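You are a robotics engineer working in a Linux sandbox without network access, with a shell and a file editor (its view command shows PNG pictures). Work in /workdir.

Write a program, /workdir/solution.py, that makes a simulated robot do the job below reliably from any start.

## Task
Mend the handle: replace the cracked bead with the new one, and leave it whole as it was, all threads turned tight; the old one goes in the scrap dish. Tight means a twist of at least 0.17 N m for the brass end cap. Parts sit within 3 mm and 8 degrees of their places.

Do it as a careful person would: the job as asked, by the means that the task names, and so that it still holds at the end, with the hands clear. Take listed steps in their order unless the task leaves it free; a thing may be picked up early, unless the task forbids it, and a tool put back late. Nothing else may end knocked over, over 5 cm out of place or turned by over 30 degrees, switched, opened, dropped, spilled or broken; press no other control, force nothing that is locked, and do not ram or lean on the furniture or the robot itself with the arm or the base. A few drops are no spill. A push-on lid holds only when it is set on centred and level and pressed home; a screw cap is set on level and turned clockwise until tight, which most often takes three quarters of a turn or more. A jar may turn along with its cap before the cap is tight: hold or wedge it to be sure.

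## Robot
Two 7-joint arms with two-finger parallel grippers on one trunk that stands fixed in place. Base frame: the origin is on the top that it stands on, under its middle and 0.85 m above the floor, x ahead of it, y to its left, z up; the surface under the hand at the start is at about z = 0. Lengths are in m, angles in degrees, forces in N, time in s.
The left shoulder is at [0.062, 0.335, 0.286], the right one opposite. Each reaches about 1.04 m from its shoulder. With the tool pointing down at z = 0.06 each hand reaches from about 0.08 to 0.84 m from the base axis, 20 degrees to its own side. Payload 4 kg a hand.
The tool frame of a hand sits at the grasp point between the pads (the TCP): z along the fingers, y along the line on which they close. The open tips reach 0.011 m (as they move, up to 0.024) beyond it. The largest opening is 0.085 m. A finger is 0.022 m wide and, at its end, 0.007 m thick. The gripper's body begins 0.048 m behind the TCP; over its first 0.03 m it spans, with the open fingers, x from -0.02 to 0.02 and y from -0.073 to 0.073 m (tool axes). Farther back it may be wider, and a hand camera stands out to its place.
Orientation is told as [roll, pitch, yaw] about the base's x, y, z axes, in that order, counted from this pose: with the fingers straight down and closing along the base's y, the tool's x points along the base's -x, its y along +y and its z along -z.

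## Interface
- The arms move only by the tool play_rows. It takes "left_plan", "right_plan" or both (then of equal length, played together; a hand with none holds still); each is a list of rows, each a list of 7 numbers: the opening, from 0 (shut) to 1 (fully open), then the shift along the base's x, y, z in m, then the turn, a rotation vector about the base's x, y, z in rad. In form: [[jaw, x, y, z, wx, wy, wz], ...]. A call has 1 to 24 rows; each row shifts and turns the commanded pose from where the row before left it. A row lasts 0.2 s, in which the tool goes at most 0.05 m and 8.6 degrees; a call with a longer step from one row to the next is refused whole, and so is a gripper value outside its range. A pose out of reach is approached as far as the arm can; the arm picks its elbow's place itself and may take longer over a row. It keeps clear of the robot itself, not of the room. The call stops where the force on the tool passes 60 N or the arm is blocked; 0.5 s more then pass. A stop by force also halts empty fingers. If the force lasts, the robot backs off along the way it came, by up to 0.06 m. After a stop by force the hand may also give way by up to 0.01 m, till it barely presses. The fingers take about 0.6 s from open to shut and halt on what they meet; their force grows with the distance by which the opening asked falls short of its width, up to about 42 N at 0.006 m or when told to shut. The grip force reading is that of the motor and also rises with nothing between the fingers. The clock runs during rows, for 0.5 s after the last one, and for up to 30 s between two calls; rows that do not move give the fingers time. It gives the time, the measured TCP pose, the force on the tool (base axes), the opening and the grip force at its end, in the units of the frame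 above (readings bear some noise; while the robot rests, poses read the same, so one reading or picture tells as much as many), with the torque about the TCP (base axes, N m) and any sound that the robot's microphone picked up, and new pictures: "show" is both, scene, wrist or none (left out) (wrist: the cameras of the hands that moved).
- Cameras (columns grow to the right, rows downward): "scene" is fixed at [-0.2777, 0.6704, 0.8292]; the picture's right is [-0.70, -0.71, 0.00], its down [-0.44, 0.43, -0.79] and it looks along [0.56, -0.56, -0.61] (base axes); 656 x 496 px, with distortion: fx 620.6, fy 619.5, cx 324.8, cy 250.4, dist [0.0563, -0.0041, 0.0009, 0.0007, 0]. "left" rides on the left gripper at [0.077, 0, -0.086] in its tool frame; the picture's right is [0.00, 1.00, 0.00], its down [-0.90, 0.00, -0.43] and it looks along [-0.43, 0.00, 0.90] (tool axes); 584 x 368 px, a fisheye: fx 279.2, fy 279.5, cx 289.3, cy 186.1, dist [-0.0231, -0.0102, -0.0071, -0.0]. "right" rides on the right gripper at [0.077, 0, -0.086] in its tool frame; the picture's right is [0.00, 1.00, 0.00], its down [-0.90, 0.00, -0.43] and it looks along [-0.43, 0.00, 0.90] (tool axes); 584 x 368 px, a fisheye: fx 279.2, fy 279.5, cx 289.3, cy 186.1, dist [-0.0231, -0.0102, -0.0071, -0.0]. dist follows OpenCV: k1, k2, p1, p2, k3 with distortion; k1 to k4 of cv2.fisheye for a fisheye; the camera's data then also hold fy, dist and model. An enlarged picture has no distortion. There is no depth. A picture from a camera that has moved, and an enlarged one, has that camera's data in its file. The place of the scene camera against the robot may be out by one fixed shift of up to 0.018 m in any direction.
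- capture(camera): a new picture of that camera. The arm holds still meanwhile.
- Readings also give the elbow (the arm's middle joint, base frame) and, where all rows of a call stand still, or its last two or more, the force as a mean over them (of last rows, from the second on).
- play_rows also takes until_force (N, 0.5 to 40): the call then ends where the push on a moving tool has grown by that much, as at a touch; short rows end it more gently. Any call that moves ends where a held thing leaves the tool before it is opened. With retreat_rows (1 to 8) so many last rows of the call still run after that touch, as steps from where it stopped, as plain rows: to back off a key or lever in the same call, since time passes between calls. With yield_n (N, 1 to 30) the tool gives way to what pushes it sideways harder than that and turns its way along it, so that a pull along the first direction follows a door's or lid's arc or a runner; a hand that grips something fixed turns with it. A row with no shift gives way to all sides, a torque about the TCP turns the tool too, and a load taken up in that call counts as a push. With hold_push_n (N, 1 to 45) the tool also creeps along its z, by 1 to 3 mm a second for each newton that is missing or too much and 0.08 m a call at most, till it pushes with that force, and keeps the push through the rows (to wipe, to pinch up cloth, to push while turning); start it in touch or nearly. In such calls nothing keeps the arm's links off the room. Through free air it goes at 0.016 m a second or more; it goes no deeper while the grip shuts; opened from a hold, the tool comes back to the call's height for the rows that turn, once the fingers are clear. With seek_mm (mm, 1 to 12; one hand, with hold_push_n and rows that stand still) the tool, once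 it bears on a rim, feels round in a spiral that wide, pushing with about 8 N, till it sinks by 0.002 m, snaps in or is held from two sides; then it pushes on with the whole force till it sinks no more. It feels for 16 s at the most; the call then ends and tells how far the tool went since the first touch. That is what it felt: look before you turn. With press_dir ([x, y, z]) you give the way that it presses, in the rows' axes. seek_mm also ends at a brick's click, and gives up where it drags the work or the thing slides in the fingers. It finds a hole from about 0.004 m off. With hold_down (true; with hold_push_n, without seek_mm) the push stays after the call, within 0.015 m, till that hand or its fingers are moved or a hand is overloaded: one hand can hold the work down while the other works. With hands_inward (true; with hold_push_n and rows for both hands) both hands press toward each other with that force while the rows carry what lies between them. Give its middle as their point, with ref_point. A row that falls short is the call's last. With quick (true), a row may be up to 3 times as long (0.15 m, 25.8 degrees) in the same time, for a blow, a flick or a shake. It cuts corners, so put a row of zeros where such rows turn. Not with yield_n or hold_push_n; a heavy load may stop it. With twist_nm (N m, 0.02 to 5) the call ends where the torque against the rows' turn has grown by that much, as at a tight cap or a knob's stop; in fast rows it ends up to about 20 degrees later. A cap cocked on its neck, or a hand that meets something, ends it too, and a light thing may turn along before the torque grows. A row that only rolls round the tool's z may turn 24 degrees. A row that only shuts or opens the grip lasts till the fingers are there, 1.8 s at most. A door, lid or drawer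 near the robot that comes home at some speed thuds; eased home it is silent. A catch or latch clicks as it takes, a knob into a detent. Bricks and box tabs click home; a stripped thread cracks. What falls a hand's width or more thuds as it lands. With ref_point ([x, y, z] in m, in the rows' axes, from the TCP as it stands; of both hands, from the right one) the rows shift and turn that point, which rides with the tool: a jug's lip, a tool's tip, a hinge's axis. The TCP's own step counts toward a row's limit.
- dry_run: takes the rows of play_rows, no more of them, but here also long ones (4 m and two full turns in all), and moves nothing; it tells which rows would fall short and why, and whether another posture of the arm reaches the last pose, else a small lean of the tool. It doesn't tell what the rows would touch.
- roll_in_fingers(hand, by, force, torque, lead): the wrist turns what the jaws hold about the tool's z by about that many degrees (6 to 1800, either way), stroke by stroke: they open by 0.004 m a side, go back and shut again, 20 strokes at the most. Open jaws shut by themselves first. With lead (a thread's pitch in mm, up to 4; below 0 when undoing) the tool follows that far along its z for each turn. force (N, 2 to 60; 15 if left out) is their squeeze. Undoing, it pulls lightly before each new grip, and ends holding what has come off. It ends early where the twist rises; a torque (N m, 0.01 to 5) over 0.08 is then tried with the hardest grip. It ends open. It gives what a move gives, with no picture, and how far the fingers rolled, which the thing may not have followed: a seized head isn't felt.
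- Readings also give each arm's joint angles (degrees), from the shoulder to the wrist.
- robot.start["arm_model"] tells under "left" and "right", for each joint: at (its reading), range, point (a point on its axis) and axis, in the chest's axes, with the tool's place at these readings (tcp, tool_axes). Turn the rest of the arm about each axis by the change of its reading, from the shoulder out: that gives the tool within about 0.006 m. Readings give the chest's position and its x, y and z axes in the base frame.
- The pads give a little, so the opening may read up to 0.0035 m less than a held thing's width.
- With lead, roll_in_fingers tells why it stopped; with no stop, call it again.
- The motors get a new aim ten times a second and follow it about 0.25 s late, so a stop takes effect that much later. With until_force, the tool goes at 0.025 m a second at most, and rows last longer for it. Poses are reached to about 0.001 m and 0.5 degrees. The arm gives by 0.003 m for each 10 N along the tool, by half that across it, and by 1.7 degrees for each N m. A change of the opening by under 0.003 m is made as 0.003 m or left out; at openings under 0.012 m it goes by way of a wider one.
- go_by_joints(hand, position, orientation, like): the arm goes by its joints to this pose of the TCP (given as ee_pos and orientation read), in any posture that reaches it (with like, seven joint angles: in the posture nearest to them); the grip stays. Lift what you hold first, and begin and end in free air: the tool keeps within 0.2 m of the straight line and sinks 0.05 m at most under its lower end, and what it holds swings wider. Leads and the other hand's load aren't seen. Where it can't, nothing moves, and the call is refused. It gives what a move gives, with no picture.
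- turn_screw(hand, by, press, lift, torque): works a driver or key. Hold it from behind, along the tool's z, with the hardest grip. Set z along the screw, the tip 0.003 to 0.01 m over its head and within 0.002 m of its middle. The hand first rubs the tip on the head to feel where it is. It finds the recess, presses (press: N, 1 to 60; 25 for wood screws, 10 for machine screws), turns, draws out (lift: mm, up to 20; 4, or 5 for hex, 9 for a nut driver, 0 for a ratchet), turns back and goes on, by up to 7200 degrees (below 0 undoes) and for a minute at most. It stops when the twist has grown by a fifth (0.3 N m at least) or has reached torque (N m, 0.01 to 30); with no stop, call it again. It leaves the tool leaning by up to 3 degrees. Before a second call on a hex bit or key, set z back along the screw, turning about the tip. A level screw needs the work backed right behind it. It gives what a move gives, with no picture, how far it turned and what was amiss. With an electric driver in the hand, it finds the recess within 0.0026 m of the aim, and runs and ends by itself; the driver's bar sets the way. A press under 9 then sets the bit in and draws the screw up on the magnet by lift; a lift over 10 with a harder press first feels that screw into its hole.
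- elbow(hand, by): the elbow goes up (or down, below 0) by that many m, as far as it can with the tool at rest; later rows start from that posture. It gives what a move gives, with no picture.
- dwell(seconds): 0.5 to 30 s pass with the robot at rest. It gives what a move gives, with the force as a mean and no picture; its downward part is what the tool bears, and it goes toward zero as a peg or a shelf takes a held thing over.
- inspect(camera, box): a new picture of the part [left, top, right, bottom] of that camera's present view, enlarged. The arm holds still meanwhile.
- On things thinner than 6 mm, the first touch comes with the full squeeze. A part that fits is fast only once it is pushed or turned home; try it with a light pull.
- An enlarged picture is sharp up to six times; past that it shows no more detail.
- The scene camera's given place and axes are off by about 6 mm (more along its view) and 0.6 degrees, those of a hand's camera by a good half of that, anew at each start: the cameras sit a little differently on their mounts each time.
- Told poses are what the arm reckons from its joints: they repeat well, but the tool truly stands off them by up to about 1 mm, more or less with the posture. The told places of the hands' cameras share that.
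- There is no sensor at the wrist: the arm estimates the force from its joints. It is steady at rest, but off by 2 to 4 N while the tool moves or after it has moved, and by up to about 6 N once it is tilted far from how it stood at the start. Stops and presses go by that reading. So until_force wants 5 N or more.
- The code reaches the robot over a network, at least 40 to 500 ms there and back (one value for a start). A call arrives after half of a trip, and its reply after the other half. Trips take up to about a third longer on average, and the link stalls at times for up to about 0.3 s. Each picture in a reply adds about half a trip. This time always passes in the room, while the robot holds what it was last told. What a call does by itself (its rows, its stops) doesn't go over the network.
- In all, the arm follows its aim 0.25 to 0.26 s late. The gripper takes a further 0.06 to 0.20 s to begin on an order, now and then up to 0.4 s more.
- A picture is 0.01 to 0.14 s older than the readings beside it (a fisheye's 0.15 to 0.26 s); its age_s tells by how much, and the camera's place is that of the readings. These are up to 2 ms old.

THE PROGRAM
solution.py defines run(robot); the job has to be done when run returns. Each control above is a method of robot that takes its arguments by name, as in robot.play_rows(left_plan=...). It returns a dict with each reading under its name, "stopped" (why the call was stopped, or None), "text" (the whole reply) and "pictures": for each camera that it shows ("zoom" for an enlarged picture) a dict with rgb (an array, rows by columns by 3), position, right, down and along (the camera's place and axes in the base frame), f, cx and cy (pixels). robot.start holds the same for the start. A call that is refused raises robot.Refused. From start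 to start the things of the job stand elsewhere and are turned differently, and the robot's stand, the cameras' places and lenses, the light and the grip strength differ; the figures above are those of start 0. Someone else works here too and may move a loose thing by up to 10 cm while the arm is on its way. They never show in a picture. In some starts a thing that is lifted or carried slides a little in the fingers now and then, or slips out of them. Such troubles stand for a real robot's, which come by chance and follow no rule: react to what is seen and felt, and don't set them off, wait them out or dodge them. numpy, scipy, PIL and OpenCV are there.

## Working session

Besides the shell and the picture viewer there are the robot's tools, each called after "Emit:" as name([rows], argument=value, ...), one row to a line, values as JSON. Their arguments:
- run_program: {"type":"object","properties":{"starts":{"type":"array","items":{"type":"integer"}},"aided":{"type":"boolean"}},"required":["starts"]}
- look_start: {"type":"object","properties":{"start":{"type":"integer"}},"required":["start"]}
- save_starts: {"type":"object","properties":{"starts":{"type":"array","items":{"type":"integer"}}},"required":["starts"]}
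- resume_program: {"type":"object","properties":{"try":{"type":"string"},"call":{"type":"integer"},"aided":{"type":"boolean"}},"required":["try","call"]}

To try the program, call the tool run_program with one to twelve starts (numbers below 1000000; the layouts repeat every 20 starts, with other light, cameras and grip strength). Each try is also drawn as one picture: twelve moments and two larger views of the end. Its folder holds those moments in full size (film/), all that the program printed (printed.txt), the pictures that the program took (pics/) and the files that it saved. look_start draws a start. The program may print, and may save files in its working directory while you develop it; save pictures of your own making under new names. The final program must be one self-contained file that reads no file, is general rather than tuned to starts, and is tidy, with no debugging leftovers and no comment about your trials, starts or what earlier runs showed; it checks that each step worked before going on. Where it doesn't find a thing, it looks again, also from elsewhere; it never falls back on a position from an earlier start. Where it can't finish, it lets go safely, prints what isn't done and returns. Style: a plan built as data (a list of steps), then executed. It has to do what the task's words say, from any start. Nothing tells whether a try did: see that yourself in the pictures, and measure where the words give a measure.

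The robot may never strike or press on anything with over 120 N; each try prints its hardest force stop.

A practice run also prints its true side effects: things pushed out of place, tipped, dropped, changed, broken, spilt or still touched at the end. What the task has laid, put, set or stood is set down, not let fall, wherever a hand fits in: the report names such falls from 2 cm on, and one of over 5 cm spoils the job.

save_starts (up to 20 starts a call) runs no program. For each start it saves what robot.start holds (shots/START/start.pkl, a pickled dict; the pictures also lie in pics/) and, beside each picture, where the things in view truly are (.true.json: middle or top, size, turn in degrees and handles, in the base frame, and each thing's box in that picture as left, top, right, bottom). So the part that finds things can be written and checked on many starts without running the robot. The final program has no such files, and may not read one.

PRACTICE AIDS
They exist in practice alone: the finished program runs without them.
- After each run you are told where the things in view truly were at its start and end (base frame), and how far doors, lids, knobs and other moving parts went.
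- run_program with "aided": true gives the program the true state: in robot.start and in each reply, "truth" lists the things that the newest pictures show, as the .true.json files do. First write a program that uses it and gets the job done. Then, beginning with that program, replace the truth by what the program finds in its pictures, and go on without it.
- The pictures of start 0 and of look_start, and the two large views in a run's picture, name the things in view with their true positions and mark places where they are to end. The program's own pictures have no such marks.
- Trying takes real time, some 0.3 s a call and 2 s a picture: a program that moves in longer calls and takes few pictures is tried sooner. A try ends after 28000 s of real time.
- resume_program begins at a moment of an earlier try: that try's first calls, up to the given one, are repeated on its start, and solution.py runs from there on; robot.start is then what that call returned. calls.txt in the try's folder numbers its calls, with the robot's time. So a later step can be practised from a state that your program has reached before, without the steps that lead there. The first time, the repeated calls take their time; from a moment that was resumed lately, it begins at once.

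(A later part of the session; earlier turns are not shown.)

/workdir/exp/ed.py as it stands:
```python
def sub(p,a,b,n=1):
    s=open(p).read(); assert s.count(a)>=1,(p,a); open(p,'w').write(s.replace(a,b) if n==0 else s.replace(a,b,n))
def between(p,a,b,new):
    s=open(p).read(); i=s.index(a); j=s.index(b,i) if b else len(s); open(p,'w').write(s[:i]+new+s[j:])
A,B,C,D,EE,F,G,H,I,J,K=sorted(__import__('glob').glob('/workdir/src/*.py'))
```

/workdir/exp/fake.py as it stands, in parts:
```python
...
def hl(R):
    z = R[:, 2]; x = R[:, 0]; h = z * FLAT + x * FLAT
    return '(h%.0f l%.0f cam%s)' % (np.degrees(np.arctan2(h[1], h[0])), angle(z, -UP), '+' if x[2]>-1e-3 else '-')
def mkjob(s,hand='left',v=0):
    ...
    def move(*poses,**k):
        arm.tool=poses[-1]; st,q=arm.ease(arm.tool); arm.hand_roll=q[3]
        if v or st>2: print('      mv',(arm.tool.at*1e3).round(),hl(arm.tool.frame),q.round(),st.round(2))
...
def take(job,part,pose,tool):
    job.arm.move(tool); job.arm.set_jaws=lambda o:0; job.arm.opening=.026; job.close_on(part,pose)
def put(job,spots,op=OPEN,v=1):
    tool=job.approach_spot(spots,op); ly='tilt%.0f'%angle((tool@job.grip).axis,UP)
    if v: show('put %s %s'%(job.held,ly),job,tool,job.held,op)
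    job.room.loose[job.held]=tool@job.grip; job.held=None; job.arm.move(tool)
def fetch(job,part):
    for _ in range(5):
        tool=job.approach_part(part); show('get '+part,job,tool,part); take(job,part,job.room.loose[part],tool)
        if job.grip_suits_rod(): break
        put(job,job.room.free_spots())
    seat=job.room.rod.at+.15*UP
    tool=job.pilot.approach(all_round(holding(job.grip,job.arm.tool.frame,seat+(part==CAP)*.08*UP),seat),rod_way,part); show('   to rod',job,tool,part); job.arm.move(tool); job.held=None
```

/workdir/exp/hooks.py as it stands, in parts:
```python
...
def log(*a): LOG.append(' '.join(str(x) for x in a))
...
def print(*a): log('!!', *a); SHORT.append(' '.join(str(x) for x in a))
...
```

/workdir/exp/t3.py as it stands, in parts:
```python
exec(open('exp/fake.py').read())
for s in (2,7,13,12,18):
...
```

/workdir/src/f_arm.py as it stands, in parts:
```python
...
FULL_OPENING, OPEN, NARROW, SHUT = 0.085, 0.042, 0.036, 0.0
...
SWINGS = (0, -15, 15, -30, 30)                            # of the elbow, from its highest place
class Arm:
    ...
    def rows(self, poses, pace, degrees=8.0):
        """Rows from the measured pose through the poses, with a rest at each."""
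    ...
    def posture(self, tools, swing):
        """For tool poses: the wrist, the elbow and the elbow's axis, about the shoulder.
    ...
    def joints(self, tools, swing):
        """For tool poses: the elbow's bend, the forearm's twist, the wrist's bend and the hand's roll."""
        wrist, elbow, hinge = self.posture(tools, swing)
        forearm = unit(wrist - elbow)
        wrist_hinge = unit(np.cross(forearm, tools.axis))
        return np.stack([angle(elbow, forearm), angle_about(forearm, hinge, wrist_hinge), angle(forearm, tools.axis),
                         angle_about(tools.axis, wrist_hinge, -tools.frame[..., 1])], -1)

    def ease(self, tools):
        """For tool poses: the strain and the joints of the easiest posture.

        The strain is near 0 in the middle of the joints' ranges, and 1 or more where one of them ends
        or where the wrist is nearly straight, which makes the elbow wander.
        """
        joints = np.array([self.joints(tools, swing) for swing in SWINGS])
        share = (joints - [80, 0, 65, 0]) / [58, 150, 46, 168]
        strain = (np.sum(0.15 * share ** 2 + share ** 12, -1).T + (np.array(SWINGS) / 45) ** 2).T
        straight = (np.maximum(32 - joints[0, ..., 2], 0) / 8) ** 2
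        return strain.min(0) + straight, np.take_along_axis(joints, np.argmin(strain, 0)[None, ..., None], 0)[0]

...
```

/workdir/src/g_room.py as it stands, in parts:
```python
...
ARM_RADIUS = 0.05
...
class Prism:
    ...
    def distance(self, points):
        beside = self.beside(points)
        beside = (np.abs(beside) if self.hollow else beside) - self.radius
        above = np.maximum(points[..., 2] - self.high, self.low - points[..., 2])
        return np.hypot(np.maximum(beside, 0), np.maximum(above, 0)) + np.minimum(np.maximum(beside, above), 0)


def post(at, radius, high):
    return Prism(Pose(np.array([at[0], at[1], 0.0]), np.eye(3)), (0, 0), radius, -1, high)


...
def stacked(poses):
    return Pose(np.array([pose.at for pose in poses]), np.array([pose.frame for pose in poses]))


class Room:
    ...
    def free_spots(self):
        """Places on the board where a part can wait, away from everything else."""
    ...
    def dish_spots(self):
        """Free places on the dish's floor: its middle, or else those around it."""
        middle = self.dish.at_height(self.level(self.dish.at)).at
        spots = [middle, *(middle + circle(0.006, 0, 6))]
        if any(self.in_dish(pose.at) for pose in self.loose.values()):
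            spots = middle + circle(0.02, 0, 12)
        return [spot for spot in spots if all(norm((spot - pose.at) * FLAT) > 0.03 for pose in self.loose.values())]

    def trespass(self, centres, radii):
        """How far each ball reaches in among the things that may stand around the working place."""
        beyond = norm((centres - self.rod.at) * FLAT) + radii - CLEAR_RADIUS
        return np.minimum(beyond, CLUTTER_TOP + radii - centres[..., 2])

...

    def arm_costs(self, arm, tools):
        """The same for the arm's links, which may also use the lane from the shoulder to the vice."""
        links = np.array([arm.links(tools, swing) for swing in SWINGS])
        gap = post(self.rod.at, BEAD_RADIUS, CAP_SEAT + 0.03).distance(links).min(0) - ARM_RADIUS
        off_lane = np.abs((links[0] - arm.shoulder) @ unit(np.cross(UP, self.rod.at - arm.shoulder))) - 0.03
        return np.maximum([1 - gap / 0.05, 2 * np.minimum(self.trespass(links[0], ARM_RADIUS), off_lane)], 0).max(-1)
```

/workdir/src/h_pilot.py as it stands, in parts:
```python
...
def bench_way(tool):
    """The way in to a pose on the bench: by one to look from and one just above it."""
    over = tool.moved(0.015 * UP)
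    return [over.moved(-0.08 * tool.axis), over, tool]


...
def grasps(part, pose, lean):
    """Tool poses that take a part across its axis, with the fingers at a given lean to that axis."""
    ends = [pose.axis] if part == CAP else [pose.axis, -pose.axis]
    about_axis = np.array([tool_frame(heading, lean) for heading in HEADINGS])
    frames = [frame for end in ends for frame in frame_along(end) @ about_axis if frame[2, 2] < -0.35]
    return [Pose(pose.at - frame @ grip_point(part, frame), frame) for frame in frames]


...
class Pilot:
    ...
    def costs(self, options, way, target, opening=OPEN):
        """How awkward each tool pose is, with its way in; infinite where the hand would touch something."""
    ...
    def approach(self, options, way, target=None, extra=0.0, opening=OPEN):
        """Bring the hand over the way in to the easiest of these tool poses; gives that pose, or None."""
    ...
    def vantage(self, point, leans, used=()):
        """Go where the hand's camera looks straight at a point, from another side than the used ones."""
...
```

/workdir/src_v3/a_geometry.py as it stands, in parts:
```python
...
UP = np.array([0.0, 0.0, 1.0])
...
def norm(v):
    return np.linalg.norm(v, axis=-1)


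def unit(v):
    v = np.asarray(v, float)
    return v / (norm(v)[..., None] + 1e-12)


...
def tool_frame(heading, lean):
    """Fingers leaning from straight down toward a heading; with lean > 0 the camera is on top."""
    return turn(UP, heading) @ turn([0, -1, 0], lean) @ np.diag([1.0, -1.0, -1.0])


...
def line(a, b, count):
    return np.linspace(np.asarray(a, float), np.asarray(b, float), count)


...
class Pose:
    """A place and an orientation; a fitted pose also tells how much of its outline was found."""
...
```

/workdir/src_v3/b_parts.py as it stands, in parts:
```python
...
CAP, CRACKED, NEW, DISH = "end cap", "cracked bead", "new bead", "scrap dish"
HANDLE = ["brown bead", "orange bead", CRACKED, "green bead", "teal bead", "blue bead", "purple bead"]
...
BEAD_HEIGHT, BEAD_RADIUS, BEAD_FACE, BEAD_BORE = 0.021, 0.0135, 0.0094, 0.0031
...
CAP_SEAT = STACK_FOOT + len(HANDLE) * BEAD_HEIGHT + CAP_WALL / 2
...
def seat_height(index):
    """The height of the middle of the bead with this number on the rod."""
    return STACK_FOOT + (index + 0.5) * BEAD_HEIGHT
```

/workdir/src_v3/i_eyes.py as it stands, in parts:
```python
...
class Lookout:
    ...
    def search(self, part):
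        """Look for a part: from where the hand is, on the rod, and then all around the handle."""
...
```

```bash
cd /workdir && cat > exp/t4.py <<'E'
exec(open('exp/fake.py').read())
lever=line([.17,.055,.299],[.17,.15,.42],20)
def clear(arm,tool,sw=0):
    w,e,_=arm.posture(tool,sw); P=arm.shoulder+np.concatenate([line(0*e,e,30),line(e,w,30)])
    return (norm(P[:,None]-lever).min()*1e3).round(), (arm.shoulder+e)[2].round(2)
job=mkjob(18); arm=job.arm
for at,h,l in (([.488,.237,.148],90,51),([.653,.391,.103],51,50),([.5,.154,.186],80,51),([.641,.237,.144],30,52)):
    t=Pose(np.array(at),tool_frame(h,l)); print(at,h,[ (sw,*clear(arm,t,sw),arm.joints(t,sw).round()[1:3]) for sw in (-30,-15,0,15,30)])
_show=show
def show(tag,job,tool,target=None,op=OPEN):
    T=stacked([tool]); print('  ',tag,(tool.at*1e3).round(),hl(tool.frame),'q',job.arm.ease(tool)[1].round(),'risk',job.room.arm_costs(job.arm,T)[1],job.pilot.costs([tool],bench_way,target,op),'lever',[min(clear(job.arm,t,sw)[0] for t in bench_way(tool)) for sw in(0,15,-15,30,-30)] if s==18 else '')
for s in (18,2,7):
    job=mkjob(s); room=job.room; print('start',s, room.loose[NEW].at*1e3); t0=time.time()
    job.arm.move(job.pilot.vantage(room.rod.at+.1*UP,(45,55))); show('view',job,job.arm.tool)
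    job.arm.move(job.pilot.vantage(room.dish.at,(25,40))); show('dish',job,job.arm.tool)
    cap=Pose(room.rod.at+CAP_SEAT*UP,np.eye(3)); tool=job.pilot.approach(grasps(CAP,cap,0),rod_way,CAP); show('cap',job,tool,CAP)
    take(job,CAP,cap,tool); put(job,room.free_spots())
    for part in HANDLE[:1:-1]:
        bead=Pose(room.rod.at+seat_height(room.threaded.index(part))*UP,np.eye(3))
        tool=job.pilot.approach(grasps(part,bead,52),rod_way,part)
        if part in(CRACKED,HANDLE[-1]): show('rod',job,tool,part)
        take(job,part,bead,tool)
        put(job,room.free_spots()) if part!=CRACKED else put(job,room.dish_spots(),NARROW)
    for p in (NEW,*HANDLE[3:],CAP)[:6 if s==18 else 2]: fetch(job,p)
    print('  time',round(time.time()-t0,1))
E
python3 - < exp/t4.py 2>&1 | sed 's/np.float64//g'
```

```text
[0.488, 0.237, 0.148] 90 [(-30, (144.0), (0.53), array([ 56., 102.])), (-15, (115.0), (0.55), array([48., 93.])), (0, (83.0), (0.56), array([38., 85.])), (15, (48.0), (0.55), array([27., 79.])), (30, (16.0), (0.53), array([14., 75.]))]
[0.653, 0.391, 0.103] 51 [(-30, (208.0), (0.54), array([99., 72.])), (-15, (181.0), (0.57), array([92., 58.])), (0, (148.0), (0.57), array([85., 45.])), (15, (110.0), (0.57), array([75., 32.])), (30, (71.0), (0.54), array([57., 20.]))]
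[0.5, 0.154, 0.186] 80 [(-30, (113.0), (0.53), array([ 58., 107.])), (-15, (87.0), (0.55), array([49., 98.])), (0, (60.0), (0.56), array([39., 91.])), (15, (35.0), (0.55), array([28., 85.])), (30, (28.0), (0.53), array([16., 82.]))]
[0.641, 0.237, 0.144] 30 [(-30, (180.0), (0.57), array([102.,  71.])), (-15, (151.0), (0.6), array([97., 57.])), (0, (118.0), (0.61), array([92., 43.])), (15, (82.0), (0.6), array([85., 30.])), (30, (46.0), (0.57), array([73., 16.]))]
start 18 [690.  427.   10.5]
   view [553. 186. 320.] (h30 l45 cam+) q [101.  53.  57. -99.] risk [0.] [0.13] lever [(171.0), (157.0), (183.0), (143.0), (194.0)]
   dish [491. 190. 320.] (h50 l25 cam+) q [ 89.  26.  73. -93.] risk [0.] [0.11] lever [(173.0), (157.0), (185.0), (139.0), (192.0)]
   cap [650. 242. 244.] (h80 l0 cam+) q [ 55.   0.  82. -89.] risk [0.] [0.29] lever [(166.0), (146.0), (179.0), (125.0), (190.0)]
   put end cap tilt0 [581. 334.  35.] (h80 l0 cam+) q [ 90.   0.  43. -80.] risk [0.] [0.77] lever [(185.0), (157.0), (209.0), (127.0), (228.0)]
   rod [641. 239. 221.] (h20 l52 cam+) q [ 113.   93.   35. -128.] risk [0.] [0.34] lever [(151.0), (121.0), (177.0), (90.0), (189.0)]
   put purple bead tilt0 [827. 282.  33.] (h40 l52 cam+) q [  66.   76.   45. -117.] risk [0.01] [1.52] lever [(123.0), (94.0), (152.0), (70.0), (177.0)]
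   put blue bead tilt0 [825. 193.  33.] (h20 l52 cam+) q [  75.   95.   33. -126.] risk [0.03] [2.34] lever [(114.0), (79.0), (147.0), (46.0), (176.0)]
   put teal bead tilt0 [802. 147.  33.] (h20 l52 cam+) q [  76.   91.   36. -126.] risk [0.06] [3.81] lever [(96.0), (60.0), (130.0), (27.0), (161.0)]
   put green bead tilt0 [492. 325.  33.] (h110 l52 cam+) q [  79.   22.   76. -144.] risk [0.04] [3.59] lever [(113.0), (87.0), (140.0), (67.0), (165.0)]
   rod [641. 240. 137.] (h10 l52 cam+) q [ 122.  127.   47. -146.] risk [0.] [0.81] lever [(142.0), (103.0), (166.0), (60.0), (174.0)]
   put cracked bead tilt0 [510. 215.  37.] (h-110 l52 cam+) q [ 85. -31.  67. 141.] risk [0.07] [4.32] lever [(219.0), (200.0), (235.0), (183.0), (247.0)]
   get new bead [684. 420.  24.] (h50 l50 cam+) q [  99.   96.   43. -148.] risk [0.] [2.83] lever [(142.0), (103.0), (176.0), (63.0), (204.0)]
      to rod [642. 239. 164.] (h20 l50 cam+) q [ 114.  102.   35. -139.] risk [0.01] [1.01] lever [(138.0), (103.0), (169.0), (67.0), (186.0)]
   get green bead [492. 326.  33.] (h110 l50 cam+) q [  80.   21.   74. -144.] risk [0.04] [3.78] lever [(113.0), (86.0), (141.0), (64.0), (166.0)]
      to rod [642. 239. 164.] (h20 l50 cam+) q [ 114.  102.   35. -139.] risk [0.01] [1.01] lever [(138.0), (103.0), (169.0), (67.0), (186.0)]
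   get teal bead [802. 148.  33.] (h10 l55 cam+) q [  84.  121.   42. -136.] risk [0.04] [3.25] lever [(107.0), (68.0), (144.0), (30.0), (175.0)]
      to rod [641. 240. 163.] (h10 l55 cam+) q [ 123.  127.   49. -147.] risk [0.] [1.38] lever [(144.0), (107.0), (155.0), (66.0), (161.0)]
   get blue bead [826. 193.  33.] (h20 l50 cam+) q [  74.   90.   31. -120.] risk [0.03] [2.08] lever [(116.0), (81.0), (149.0), (48.0), (177.0)]
      to rod [642. 239. 164.] (h20 l50 cam+) q [ 114.  102.   35. -139.] risk [0.01] [1.01] lever [(138.0), (103.0), (169.0), (67.0), (186.0)]
   get purple bead [827. 282.  33.] (h40 l50 cam+) q [  65.   72.   44. -114.] risk [0.01] [1.53] lever [(125.0), (96.0), (153.0), (72.0), (179.0)]
      to rod [642. 239. 164.] (h20 l50 cam+) q [ 114.  102.   35. -139.] risk [0.01] [1.01] lever [(138.0), (103.0), (169.0), (67.0), (186.0)]
   get end cap [581. 334.  35.] (h130 l0 cam+) q [  90.    0.   43. -130.] risk [0.] [0.88] lever [(185.0), (157.0), (209.0), (127.0), (228.0)]
      to rod [650. 242. 251.] (h120 l0 cam+) q [  54.   -0.   84. -129.] risk [0.] [0.44] lever [(166.0), (146.0), (179.0), (126.0), (189.0)]
  time 11.8
start 2 [143.  201.   19.5]
   view [281.  85. 320.] (h-130 l45 cam+) q [106. -39.  86. 129.] risk [0.] [0.36] lever 
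   dish [310. -56. 320.] (h-130 l40 cam+) q [ 91. -41.  78. 110.] risk [0.] [0.16] lever 
   cap [208.   0. 244.] (h180 l0 cam+) q [105.  -0.  63. 114.] risk [0.] [0.11] lever 
   put end cap tilt0 [ 139. -115.   35.] (h160 l0 cam+) q [104.  -0.  35. 120.] risk [0.] [0.89] lever 
   rod [217.   2. 221.] (h-170 l52 cam+) q [ 94. -26.  84. 136.] risk [0.] [0.41] lever 
   put purple bead tilt0 [171. 117.  33.] (h-170 l52 cam+) q [117.  -4.  50. 141.] risk [0.] [0.98] lever 
   put blue bead tilt0 [ 148. -184.   33.] (h180 l52 cam+) q [ 66. -42.  83. 142.] risk [0.] [1.8] lever 
   put teal bead tilt0 [217. 138.  33.] (h180 l52 cam+) q [106.   3.  64. 142.] risk [0.] [2.44] lever 
   put green bead tilt0 [125.  95.  33.] (h-160 l52 cam+) q [128. -16.  35. 144.] risk [0.] [2.75] lever 
   rod [217.   3. 137.] (h-160 l52 cam+) q [104. -30.  67. 142.] risk [0.] [0.44] lever 
   put cracked bead tilt0 [ 241. -137.   37.] (h-160 l52 cam+) q [ 80. -34.  67. 137.] risk [0.] [0.9] lever 
   get new bead [152. 201.  33.] (h180 l50 cam+) q [124.   9.  51. 141.] risk [0.] [1.02] lever 
      to rod [217.  -0. 164.] (h180 l50 cam+) q [ 91. -20.  82. 142.] risk [0.] [0.7] lever 
   get green bead [124.  96.  33.] (h-150 l50 cam+) q [ 135.  -66.   59. -163.] risk [0.] [2.51] lever 
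      to rod [200.  -4. 164.] (h30 l50 cam+) q [ 102.   28.   71. -139.] risk [0.] [0.4] lever 
  time 7.6
start 7 [ 99.  172.   19.5]
   view [281. 136. 320.] (h-130 l45 cam+) q [108. -35.  90. 135.] risk [0.] [0.42] lever 
   dish [311.  -5. 320.] (h-130 l40 cam+) q [ 96. -39.  80. 116.] risk [0.] [0.18] lever 
   cap [208.  50. 244.] (h180 l0 cam+) q [113.   0.  61. 117.] risk [0.] [0.14] lever 
   put end cap tilt0 [139. -88.  35.] (h160 l0 cam+) q [110.  -0.  31. 120.] risk [0.] [0.94] lever 
   rod [216.  55. 221.] (h-150 l52 cam+) q [113. -32.  71. 137.] risk [0.] [0.38] lever 
   put purple bead tilt0 [171. 209.  33.] (h170 l52 cam+) q [118.  12.  60. 144.] risk [0.] [1.15] lever 
   put blue bead tilt0 [217. 188.  33.] (h180 l52 cam+) q [111.   8.  63. 144.] risk [0.] [2.65] lever 
   put teal bead tilt0 [302. 225.  33.] (h100 l52 cam+) q [ 106.   12.   64. -157.] risk [0.] [0.98] lever 
   put green bead tilt0 [257. 202.  33.] (h110 l52 cam+) q [ 104.   -9.   70. -146.] risk [0.] [4.12] lever 
   rod [203.  42. 137.] (h60 l52 cam+) q [  95.   15.   82. -149.] risk [0.] [1.66] lever 
   put cracked bead tilt0 [241. -87.  37.] (h-160 l52 cam+) q [ 89. -33.  64. 142.] risk [0.] [0.9] lever 
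   get new bead [108. 172.  33.] (h180 l50 cam+) q [129.   3.  42. 140.] risk [0.] [1.67] lever 
      to rod [217.  50. 164.] (h180 l50 cam+) q [ 98. -17.  80. 145.] risk [0.] [0.64] lever 
      mv [279. 136. 300.] (h94 l48 cam+) [  80.   -1.  113. -112.] 2.21
      mv [289. 150. 300.] (h120 l50 cam+) [  81.   -1.  112. -145.] 2.17
   get green bead [258. 203.  33.] (h120 l50 cam+) q [ 104.  -13.   71. -147.] risk [0.] [2.96] lever 
      to rod [204.  42. 164.] (h60 l50 cam+) q [  95.   15.   84. -147.] risk [0.] [1.05] lever 
  time 7.2
```

```bash
cd /workdir && cat > exp/sw.py <<'E'
exec(open('exp/fake.py').read())
import re
data={}
for run in sorted(glob.glob('runs/016_start*')+glob.glob('runs/015_start*')):
    s=int(run.split('start')[1]); job=mkjob(s); arm=job.arm; rows=[]
    for l in open(run+'/log.txt'):
        m=re.search(r'^(\d+) (\w+).*?\[ *([-\d.]+) +([-\d.]+) +([-\d.]+) *\] \(h(-?\d+) l(\d+)\) F .*? el([\d.]+) q \[(.*?)\]',l)
        if m and int(m[1])>2:
            at=np.array([float(m[i]) for i in(3,4,5)])/1e3; t=Pose(at,tool_frame(int(m[6]),int(m[7]))); q=np.array(m[9].split(),float)
            SW=np.arange(-90,91,2.); J=np.array([arm.joints(t,sw) for sw in SW]); E=np.array([(arm.shoulder+arm.posture(t,sw)[1])[2] for sw in SW])
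            err=np.abs((J-q+180)%360-180)[:,:3].sum(1)+np.abs(E-float(m[8]))*200; k=np.argmin(err)
            rows.append((int(m[1]),m[2],at,int(m[6]),int(m[7]),SW[k],err[k],q,J[45],arm.joints(t,SW[k])))
    data[run]=rows
pickle.dump(data,open('exp/sw.pkl','wb'))
for run in ('runs/016_start18','runs/016_start2'):
    last=None; n=0
    for r in data[run]:
        if r[6]<12 and (last is None or norm(r[2]-last[2])>.05 or abs(r[5]-last[5])>6):
            n+=1
            if n<62: print(r[0],r[1][:4],np.int32(r[2]*1e3),r[3],r[4],'sw',int(r[5]),'q',np.int32(r[7]),'q0',np.int32(r[8]))
            last=r
E
python3 - < exp/sw.py 2>&1 | sed 's/  */ /g'
```

```text
3 play [372 395 408] 180 0 sw 0 q [ 87 0 92 -167] q0 [ 87 0 91 -169]
14 play [563 178 319] 30 45 sw -6 q [ 98 57 61 -101] q0 [ 99 52 57 -98]
22 play [496 171 319] 60 25 sw -8 q [ 81 31 82 -106] q0 [ 81 25 80 -102]
28 play [650 243 300] 100 0 sw -8 q [ 45 7 92 -112] q0 [ 45 0 92 -108]
33 play [649 241 244] 100 0 sw -8 q [ 55 7 82 -112] q0 [ 54 0 82 -109]
34 roll [649 241 245] 150 0 sw 18 q [ 55 -16 84 -149] q0 [ 54 0 82 -159]
39 play [650 241 300] 160 1 sw 24 q [ 47 -21 93 -157] q0 [ 43 0 94 -169]
41 play [554 312 299] 140 1 sw 16 q [ 75 -13 80 -131] q0 [ 72 0 81 -143]
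43 play [555 312 130] 140 1 sw 16 q [ 93 -19 54 -125] q0 [ 90 0 54 -143]
45 play [555 312 51] 139 1 sw 16 q [ 96 -23 43 -122] q0 [ 94 0 43 -142]
48 play [553 312 130] 139 1 sw 16 q [ 93 -19 54 -125] q0 [ 90 0 54 -142]
51 play [553 312 300] 139 1 sw 16 q [ 75 -13 80 -130] q0 [ 72 0 81 -142]
57 play [643 235 299] 40 52 sw 16 q [ 93 47 47 -97] q0 [ 92 61 58 -107]
59 play [642 236 228] 40 52 sw 20 q [ 99 50 38 -107] q0 [ 97 68 54 -119]
65 play [642 235 300] 40 52 sw 16 q [ 93 47 47 -97] q0 [ 92 61 58 -107]
67 play [777 196 299] 40 52 sw 18 q [ 60 36 56 -82] q0 [ 59 54 64 -90]
69 play [776 196 98] 40 52 sw 26 q [ 71 40 38 -102] q0 [ 69 68 52 -115]
71 play [823 236 49] 40 52 sw 26 q [ 63 39 35 -100] q0 [ 61 70 48 -113]
74 play [775 196 98] 40 52 sw 26 q [ 71 39 37 -101] q0 [ 69 68 52 -115]
77 play [775 196 300] 40 52 sw 20 q [ 61 35 55 -81] q0 [ 59 55 64 -90]
79 play [642 236 299] 40 52 sw 18 q [ 93 46 47 -97] q0 [ 92 61 58 -107]
81 play [642 234 207] 40 52 sw 22 q [ 100 50 36 -109] q0 [ 98 70 53 -123]
86 play [642 235 269] 40 52 sw 18 q [ 96 47 43 -101] q0 [ 94 64 56 -112]
101 play [664 202 188] 91 0 sw 12 q [ 56 -11 77 -96] q0 [ 54 0 77 -103]
105 play [664 203 299] 91 0 sw 12 q [ 38 -11 96 -97] q0 [ 36 0 96 -103]
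113 play [575 181 320] 40 55 sw 14 q [ 97 50 57 -106] q0 [ 95 61 68 -114]
120 play [643 236 300] 40 52 sw 16 q [ 93 47 48 -97] q0 [ 92 61 58 -107]
122 play [642 234 207] 40 52 sw 20 q [ 100 52 36 -111] q0 [ 98 70 53 -123]
126 play [641 235 268] 40 52 sw 16 q [ 96 50 44 -103] q0 [ 95 64 56 -112]
130 play [772 249 299] 60 52 sw 22 q [ 42 31 76 -86] q0 [ 39 52 83 -92]
132 play [772 249 96] 60 53 sw 26 q [ 54 31 59 -103] q0 [ 52 58 69 -113]
134 play [804 303 47] 60 52 sw 26 q [ 51 31 54 -102] q0 [ 48 59 64 -112]
137 play [771 249 96] 60 52 sw 26 q [ 54 30 59 -102] q0 [ 52 57 69 -113]
140 play [771 249 300] 60 52 sw 24 q [ 42 29 76 -85] q0 [ 39 52 83 -92]
142 play [641 235 299] 30 52 sw 16 q [101 53 36 -95] q0 [ 100 67 48 -105]
144 play [641 236 186] 30 52 sw 26 q [ 109 65 19 -119] q0 [ 108 85 43 -130]
148 play [642 236 268] 30 52 sw 18 q [ 104 56 32 -101] q0 [ 102 71 46 -112]
152 play [769 138 299] 30 52 sw 16 q [ 65 38 49 -80] q0 [ 63 55 57 -88]
154 play [768 137 97] 30 52 sw 26 q [ 75 43 31 -102] q0 [ 73 73 46 -116]
156 play [823 169 48] 30 51 sw 26 q [ 65 42 28 -98] q0 [ 64 73 43 -111]
159 play [769 138 98] 30 51 sw 26 q [ 74 42 31 -100] q0 [ 73 71 46 -114]
162 play [769 138 300] 30 51 sw 16 q [ 64 36 50 -78] q0 [ 63 54 57 -86]
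164 play [642 236 299] 30 52 sw 16 q [101 52 36 -95] q0 [ 100 67 48 -105]
166 play [641 237 165] 30 52 sw 28 q [ 110 68 16 -125] q0 [ 108 88 43 -135]
170 play [641 236 269] 30 52 sw 18 q [ 104 56 31 -102] q0 [ 102 71 46 -112]
174 play [564 237 299] 60 48 sw 18 q [ 88 35 67 -103] q0 [ 87 49 77 -115]
176 play [486 238 300] 90 52 sw 24 q [ 77 23 91 -118] q0 [ 75 38 101 -133]
178 play [488 237 148] 90 51 sw 20 q [ 86 23 76 -132] q0 [ 84 37 85 -145]
180 play [488 237 300] 90 51 sw 20 q [ 77 26 92 -121] q0 [ 75 38 101 -132]
183 play [487 239 98] 90 52 sw 22 q [ 86 21 72 -134] q0 [ 85 38 81 -149]
185 play [485 302 45] 90 51 sw 22 q [ 95 24 58 -136] q0 [ 93 44 69 -154]
188 play [486 243 99] 90 51 sw 22 q [ 88 21 70 -133] q0 [ 86 38 79 -148]
191 play [485 239 299] 90 51 sw 20 q [ 78 26 92 -121] q0 [ 76 38 100 -133]
193 play [564 238 299] 60 47 sw 14 q [ 88 38 68 -106] q0 [ 86 48 76 -114]
195 play [641 236 300] 30 52 sw 12 q [101 57 38 -99] q0 [ 100 67 48 -105]
197 play [641 237 144] 30 52 sw 24 q [ 111 81 18 -139] q0 [ 109 91 43 -140]
201 play [642 236 269] 30 52 sw 14 q [ 104 60 34 -104] q0 [ 102 71 46 -112]
205 play [493 186 320] 60 25 sw 8 q [ 85 19 76 -94] q0 [ 83 25 79 -101]
211 play [499 147 300] 80 52 sw 18 q [ 67 28 97 -119] q0 [ 65 40 104 -128]
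213 play [500 154 186] 80 51 sw 18 q [ 77 25 83 -128] q0 [ 75 38 91 -138]
215 play [501 154 299] 80 51 sw 20 q [ 69 27 95 -119] q0 [ 67 40 102 -128]
3 play [343 154 395] 180 0 sw -2 q [ 87 1 89 146] q0 [ 87 0 89 147]
8 play [320 121 357] -155 23 sw 0 q [ 91 -17 89 138] q0 [ 86 -17 95 131]
10 play [298 88 320] -140 45 sw -8 q [ 97 -31 89 129] q0 [ 97 -35 92 133]
18 play [292 -59 319] -130 40 sw -8 q [ 93 -35 72 105] q0 [ 93 -41 76 109]
26 play [209 0 300] -170 0 sw -6 q [97 4 73 99] q0 [ 97 0 72 103]
31 play [208 0 244] -170 0 sw -6 q [105 6 63 97] q0 [105 0 62 103]
37 play [208 0 299] 91 1 sw 0 q [ 98 0 73 -155] q0 [ 97 0 73 -157]
39 play [300 71 300] 91 1 sw 2 q [ 99 -1 73 -135] q0 [ 98 0 73 -139]
41 play [300 71 129] 91 1 sw 2 q [ 118 -2 41 -134] q0 [ 117 0 41 -140]
43 play [300 70 52] 91 1 sw 2 q [ 122 -3 26 -132] q0 [ 121 1 26 -140]
46 play [301 71 131] 91 1 sw 2 q [ 118 -3 41 -132] q0 [ 117 0 41 -139]
49 play [301 72 300] 91 1 sw 2 q [ 99 -1 73 -134] q0 [ 98 0 73 -139]
53 play [200 -4 300] 30 52 sw -8 q [ 94 42 99 -143] q0 [ 93 38 95 -138]
55 play [201 -4 228] 30 52 sw -6 q [ 99 42 90 -151] q0 [ 98 37 86 -145]
61 play [199 -3 300] 30 52 sw -6 q [ 94 41 99 -142] q0 [ 93 38 95 -138]
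72 play [ 210 -145 299] -170 52 sw -28 q [ 65 -22 91 111] q0 [ 65 -43 101 124]
74 play [ 208 -146 97] -170 52 sw -30 q [ 75 -16 71 124] q0 [ 75 -42 82 141]
76 play [ 146 -158 43] -170 52 sw -32 q [ 82 -17 59 125] q0 [ 82 -47 73 145]
79 play [ 208 -146 96] -170 52 sw -32 q [ 75 -15 71 123] q0 [ 75 -42 82 141]
82 play [ 208 -146 300] -170 52 sw -32 q [ 65 -20 90 109] q0 [ 65 -43 100 124]
84 play [217 2 299] -170 52 sw -26 q [ 88 -21 90 123] q0 [ 88 -35 99 140]
86 play [217 1 207] -170 52 sw -26 q [ 94 -17 79 129] q0 [ 94 -34 88 148]
90 play [217 1 268] -170 52 sw -28 q [ 90 -19 86 125] q0 [ 90 -34 95 143]
94 play [232 128 299] -170 52 sw -22 q [ 97 -15 96 137] q0 [ 98 -25 102 153]
96 play [233 129 97] -170 52 sw -26 q [106 -6 68 143] q0 [107 -25 74 166]
98 play [169 118 48] -170 52 sw -28 q [116 -6 52 143] q0 [117 -32 61 172]
101 play [233 129 98] -170 52 sw -28 q [106 -5 68 142] q0 [107 -25 74 166]
104 play [232 129 299] -170 52 sw -22 q [ 97 -15 96 136] q0 [ 98 -25 102 153]
106 play [217 1 300] -170 52 sw -28 q [ 87 -20 90 123] q0 [ 88 -35 99 140]
108 play [217 2 186] -170 52 sw -28 q [ 95 -16 76 130] q0 [ 95 -34 86 150]
112 play [217 2 258] -170 52 sw -28 q [ 91 -18 84 125] q0 [ 91 -34 94 144]
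121 play [287 45 320] -150 55 sw -22 q [ 90 -27 90 123] q0 [ 91 -39 99 137]
128 play [215 4 300] -150 52 sw -20 q [101 -30 78 121] q0 [102 -42 88 135]
130 play [216 4 186] -150 52 sw -24 q [109 -27 61 131] q0 [109 -44 74 148]
134 play [216 4 269] -150 52 sw -22 q [104 -30 73 124] q0 [104 -43 84 138]
138 play [176 129 299] -150 52 sw -14 q [116 -28 85 138] q0 [117 -33 91 147]
140 play [177 130 96] -150 52 sw -24 q [127 -20 48 148] q0 [127 -39 59 171]
142 play [123 100 47] -150 51 sw -28 q [134 -26 28 151] q0 [ 135 -56 47 -174]
145 play [176 130 98] -150 51 sw -24 q [127 -20 47 147] q0 [128 -39 58 171]
148 play [177 130 299] -150 51 sw -14 q [116 -27 85 138] q0 [116 -33 91 147]
150 play [215 3 300] -150 52 sw -22 q [101 -30 77 121] q0 [102 -42 88 135]
152 play [216 3 165] -150 52 sw -26 q [109 -26 59 131] q0 [110 -45 72 150]
156 play [217 5 268] -150 52 sw -22 q [104 -29 73 123] q0 [104 -43 84 138]
160 play [278 150 300] 170 52 sw -32 q [ 83 -2 109 142] q0 [ 84 -13 112 164]
162 play [277 150 163] 170 52 sw -30 q [ 91 4 91 144] q0 [ 92 -12 93 168]
163 play [277 151 96] 170 52 sw -32 q [ 92 8 84 145] q0 [ 93 -12 85 170]
167 play [277 150 299] 170 52 sw -30 q [ 83 -2 109 141] q0 [ 84 -13 112 164]
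172 play [217 0 299] -180 52 sw -30 q [ 81 -15 96 124] q0 [ 81 -31 105 143]
174 play [218 0 144] -180 52 sw -32 q [ 89 -8 78 132] q0 [ 90 -30 87 154]
178 play [217 0 268] 180 52 sw -30 q [ 83 -14 92 126] q0 [ 84 -31 101 146]
182 play [319 -71 320] -140 40 sw -20 q [ 80 -22 78 102] q0 [ 80 -38 85 113]
188 play [ 298 -116 300] -160 52 sw -32 q [ 63 -20 92 109] q0 [ 63 -43 101 124]
190 play [ 297 -116 100] -160 52 sw -32 q [ 73 -15 73 123] q0 [ 73 -42 83 140]
192 play [ 238 -136 51] -160 51 sw -32 q [ 81 -17 61 124] q0 [ 81 -46 73 144]
195 play [ 297 -115 102] -160 51 sw -30 q [ 73 -15 72 122] q0 [ 73 -41 83 140]
199 play [ 297 -115 299] -160 51 sw -30 q [ 63 -20 92 109] q0 [ 63 -42 101 123]
201 play [213 203 299] 180 50 sw -22 q [102 -7 100 146] q0 [103 -14 103 164]
203 play [213 202 100] 180 50 sw -26 q [113 4 69 147] q0 [113 -15 71 172]
208 play [151 201 48] 180 50 sw -28 q [123 6 52 144] q0 [124 -20 55 177]
212 play [151 201 300] 180 50 sw -20 q [112 -11 95 146] q0 [113 -17 99 162]
218 play [257 150 299] 170 50 sw -32 q [ 88 -2 105 139] q0 [ 88 -14 109 163]
```

```bash
cd /workdir && python3 - <<'E'
exec(open('exp/ed.py').read())
between(G,"    def arm_costs",None,'''    def arm_costs(self, arm, tools):
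        """The same for the arm's links, however the elbow may swing.

        They may also use the lane from the shoulder to the vice, and stray from it rather to the
        outside than toward the trunk, before which other work may stand.
        """
        links = np.concatenate([arm.links(tools, swing) for swing in SWINGS], 1)
        gap = post(self.rod.at, BEAD_RADIUS, CAP_SEAT + 0.03).distance(links) - ARM_RADIUS
        across = unit(np.cross(UP, self.rod.at - arm.shoulder))
        inward = (links - arm.shoulder) @ across * np.sign(-arm.shoulder @ across)
        risk = np.minimum(self.trespass(links, ARM_RADIUS), np.abs(inward) - 0.02) * np.where(inward > 0, 1.2, 0.2)
        return np.maximum([1 - gap / 0.05, risk], 0).max(-1)


''')
sub(F,'''        straight = (np.maximum(32 - joints[0, ..., 2], 0) / 8) ** 2
''','''        straight = (np.maximum(30 - joints[0, ..., 2], 0) / 8) ** 2
''')
E
sed -i 's/^for at,h,l in/for at,h,l in () and/' exp/t4.py; python3 - < exp/t4.py 2>&1 | sed 's/np.float64//g; s/[()]//g; s/  */ /g'
```

```text
start 18 [690. 427. 10.5]
 view [492. 214. 320.] h10 l55 cam+ q [ 130. 82. 41. -116.] risk [0.02] [1.62] lever [108.0, 108.0, 108.0, 107.0, 108.0]
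 dish [407. 174. 320.] h20 l40 cam+ q [118. 46. 59. -99.] risk [0.01] [1.31] lever [152.0, 152.0, 152.0, 152.0, 152.0]
 cap [650. 242. 244.] h90 l0 cam+ q [ 55. 0. 82. -99.] risk [0.03] [1.57] lever [166.0, 146.0, 179.0, 125.0, 190.0]
 put end cap tilt0 [581. 334. 35.] h90 l0 cam+ q [ 90. -0. 43. -90.] risk [0.02] [1.89] lever [185.0, 157.0, 209.0, 127.0, 228.0]
 rod [645. 250. 221.] h-60 l52 cam+ q [ 96. -68. 56. 121.] risk [0.01] [0.54] lever [210.0, 185.0, 231.0, 159.0, 245.0]
 put purple bead tilt0 [806. 181. 33.] h-60 l52 cam+ q [ 63. -72. 49. 116.] risk [0.01] [1.21] lever [214.0, 200.0, 228.0, 187.0, 240.0]
 put blue bead tilt0 [829. 227. 33.] h-60 l52 cam+ q [ 53. -66. 54. 111.] risk [0.02] [1.25] lever [225.0, 214.0, 235.0, 205.0, 244.0]
 put teal bead tilt0 [806. 273. 33.] h-60 l52 cam+ q [ 58. -66. 56. 116.] risk [0.02] [1.4] lever [231.0, 220.0, 240.0, 211.0, 248.0]
 put green bead tilt0 [735. 340. 33.] h-40 l52 cam+ q [ 92. -96. 42. 142.] risk [0.02] [1.72] lever [229.0, 211.0, 243.0, 194.0, 252.0]
 rod [645. 250. 137.] h-60 l52 cam+ q [ 99. -76. 52. 134.] risk [0.01] [0.8] lever [214.0, 190.0, 234.0, 165.0, 247.0]
 put cracked bead tilt0 [518. 221. 37.] h-100 l52 cam+ q [ 91. -38. 59. 141.] risk [0.02] [1.51] lever [222.0, 202.0, 238.0, 183.0, 249.0]
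 get new bead [681. 429. 24.] h-10 l50 cam+ q [ 113. -136. 58. 142.] risk [0.02] [3.51] lever [226.0, 203.0, 243.0, 178.0, 252.0]
 to rod [644. 249. 164.] h-50 l50 cam+ q [106. -83. 43. 131.] risk [0.01] [0.66] lever [206.0, 178.0, 229.0, 148.0, 245.0]
 get green bead [735. 340. 33.] h-40 l50 cam+ q [ 91. -93. 40. 139.] risk [0.02] [1.68] lever [227.0, 209.0, 242.0, 192.0, 251.0]
 to rod [644. 249. 164.] h-50 l50 cam+ q [106. -83. 43. 131.] risk [0.01] [0.66] lever [206.0, 178.0, 229.0, 148.0, 245.0]
 get teal bead [805. 272. 33.] h-50 l50 cam+ q [ 69. -74. 44. 118.] risk [0.02] [1.44] lever [223.0, 208.0, 236.0, 194.0, 246.0]
 to rod [644. 249. 164.] h-50 l50 cam+ q [106. -83. 43. 131.] risk [0.01] [0.66] lever [206.0, 178.0, 229.0, 148.0, 245.0]
 get blue bead [828. 226. 33.] h-50 l50 cam+ q [ 65. -74. 42. 113.] risk [0.02] [1.29] lever [216.0, 201.0, 230.0, 185.0, 241.0]
 to rod [644. 249. 164.] h-50 l50 cam+ q [106. -83. 43. 131.] risk [0.01] [0.66] lever [206.0, 178.0, 229.0, 148.0, 245.0]
 get purple bead [807. 181. 33.] h-60 l50 cam+ q [ 62. -69. 48. 113.] risk [0.01] [1.17] lever [213.0, 198.0, 227.0, 185.0, 238.0]
 to rod [646. 250. 164.] h-60 l50 cam+ q [ 98. -71. 51. 127.] risk [0.01] [0.65] lever [211.0, 186.0, 231.0, 160.0, 246.0]
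 get end cap [581. 334. 35.] h-100 l0 cam+ q [ 90. 0. 43. 100.] risk [0.02] [1.9] lever [185.0, 157.0, 209.0, 127.0, 228.0]
 to rod [650. 242. 251.] h-110 l0 cam+ q [ 54. -0. 84. 101.] risk [0.02] [1.6] lever [166.0, 146.0, 179.0, 126.0, 189.0]
 time 11.4
start 2 [143. 201. 19.5]
 view [248. 105. 320.] h-110 l45 cam+ q [123. -45. 77. 123.] risk [0.] [0.29] lever 
 dish [277. -36. 320.] h-110 l40 cam+ q [109. -46. 61. 99.] risk [0.] [0.35] lever 
 cap [208. 0. 244.] h-160 l0 cam+ q [105. -0. 63. 94.] risk [0.02] [0.99] lever 
 put end cap tilt0 [ 139. -115. 35.] h180 l0 cam+ q [104. -0. 35. 100.] risk [0.] [0.85] lever 
 rod [217. -0. 221.] h180 l52 cam+ q [ 87. -22. 90. 139.] risk [0.] [0.88] lever 
 put purple bead tilt0 [194. 138. 33.] h180 l52 cam+ q [110. 3. 60. 142.] risk [0.01] [1.25] lever 
 put blue bead tilt0 [148. 118. 33.] h-160 l52 cam+ q [126. -10. 39. 142.] risk [0.01] [1.55] lever 
 put teal bead tilt0 [ 148. -184. 33.] h180 l52 cam+ q [ 66. -42. 83. 142.] risk [0.] [1.8] lever 
 put green bead tilt0 [240. 115. 33.] h180 l52 cam+ q [100. -10. 69. 156.] risk [0.01] [3.42] lever 
 rod [217. -0. 137.] h180 l52 cam+ q [ 90. -20. 81. 144.] risk [0.] [0.86] lever 
 put cracked bead tilt0 [ 241. -137. 37.] h-160 l52 cam+ q [ 80. -34. 67. 137.] risk [0.] [0.9] lever 
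 get new bead [152. 199. 33.] h170 l50 cam+ q [121. 11. 55. 142.] risk [0.] [1.2] lever 
 to rod [217. -0. 164.] h180 l50 cam+ q [ 91. -20. 82. 142.] risk [0.] [0.7] lever 
 get green bead [240. 115. 33.] h180 l50 cam+ q [101. -10. 67. 155.] risk [0.01] [2.78] lever 
 to rod [217. -0. 164.] h180 l50 cam+ q [ 91. -20. 82. 142.] risk [0.] [0.7] lever 
 time 7.2
start 7 [ 99. 172. 19.5]
 view [248. 156. 320.] h-110 l45 cam+ q [123. -40. 83. 130.] risk [0.] [0.39] lever 
 dish [295. 6. 320.] h-120 l40 cam+ q [105. -42. 73. 111.] risk [0.] [0.17] lever 
 cap [208. 50. 244.] h-170 l0 cam+ q [113. 0. 61. 107.] risk [0.] [0.12] lever 
 put end cap tilt0 [139. -88. 35.] h170 l0 cam+ q [110. -0. 31. 110.] risk [0.] [0.91] lever 
 rod [216. 55. 221.] h-150 l52 cam+ q [113. -32. 71. 137.] risk [0.] [0.38] lever 
 put purple bead tilt0 [194. 186. 33.] h170 l52 cam+ q [112. 10. 64. 145.] risk [0.] [1.3] lever 
 put blue bead tilt0 [148. 231. 33.] h160 l52 cam+ q [122. 16. 58. 144.] risk [0.] [1.21] lever 
 mv [276. 209. 300.] h160 l52 cam+ [ 89. -0. 111. 162.] 2.19
 put teal bead tilt0 [217. 231. 33.] h160 l52 cam+ q [110. 18. 70. 149.] risk [0.] [2.5] lever 
 put green bead tilt0 [240. 165. 33.] h180 l52 cam+ q [105. 6. 67. 144.] risk [0.01] [3.5] lever 
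 rod [217. 50. 137.] h180 l52 cam+ q [ 98. -18. 79. 148.] risk [0.] [0.76] lever 
 put cracked bead tilt0 [241. -87. 37.] h-160 l52 cam+ q [ 89. -33. 64. 142.] risk [0.] [0.9] lever 
 get new bead [108. 172. 33.] h180 l50 cam+ q [129. 3. 42. 140.] risk [0.] [1.54] lever 
 to rod [217. 50. 164.] h180 l50 cam+ q [ 98. -17. 80. 145.] risk [0.] [0.64] lever 
 get green bead [240. 165. 33.] h180 l50 cam+ q [106. 7. 65. 143.] risk [0.] [2.85] lever 
 to rod [217. 50. 164.] h180 l50 cam+ q [ 98. -17. 80. 145.] risk [0.] [0.64] lever 
 time 7.2
```

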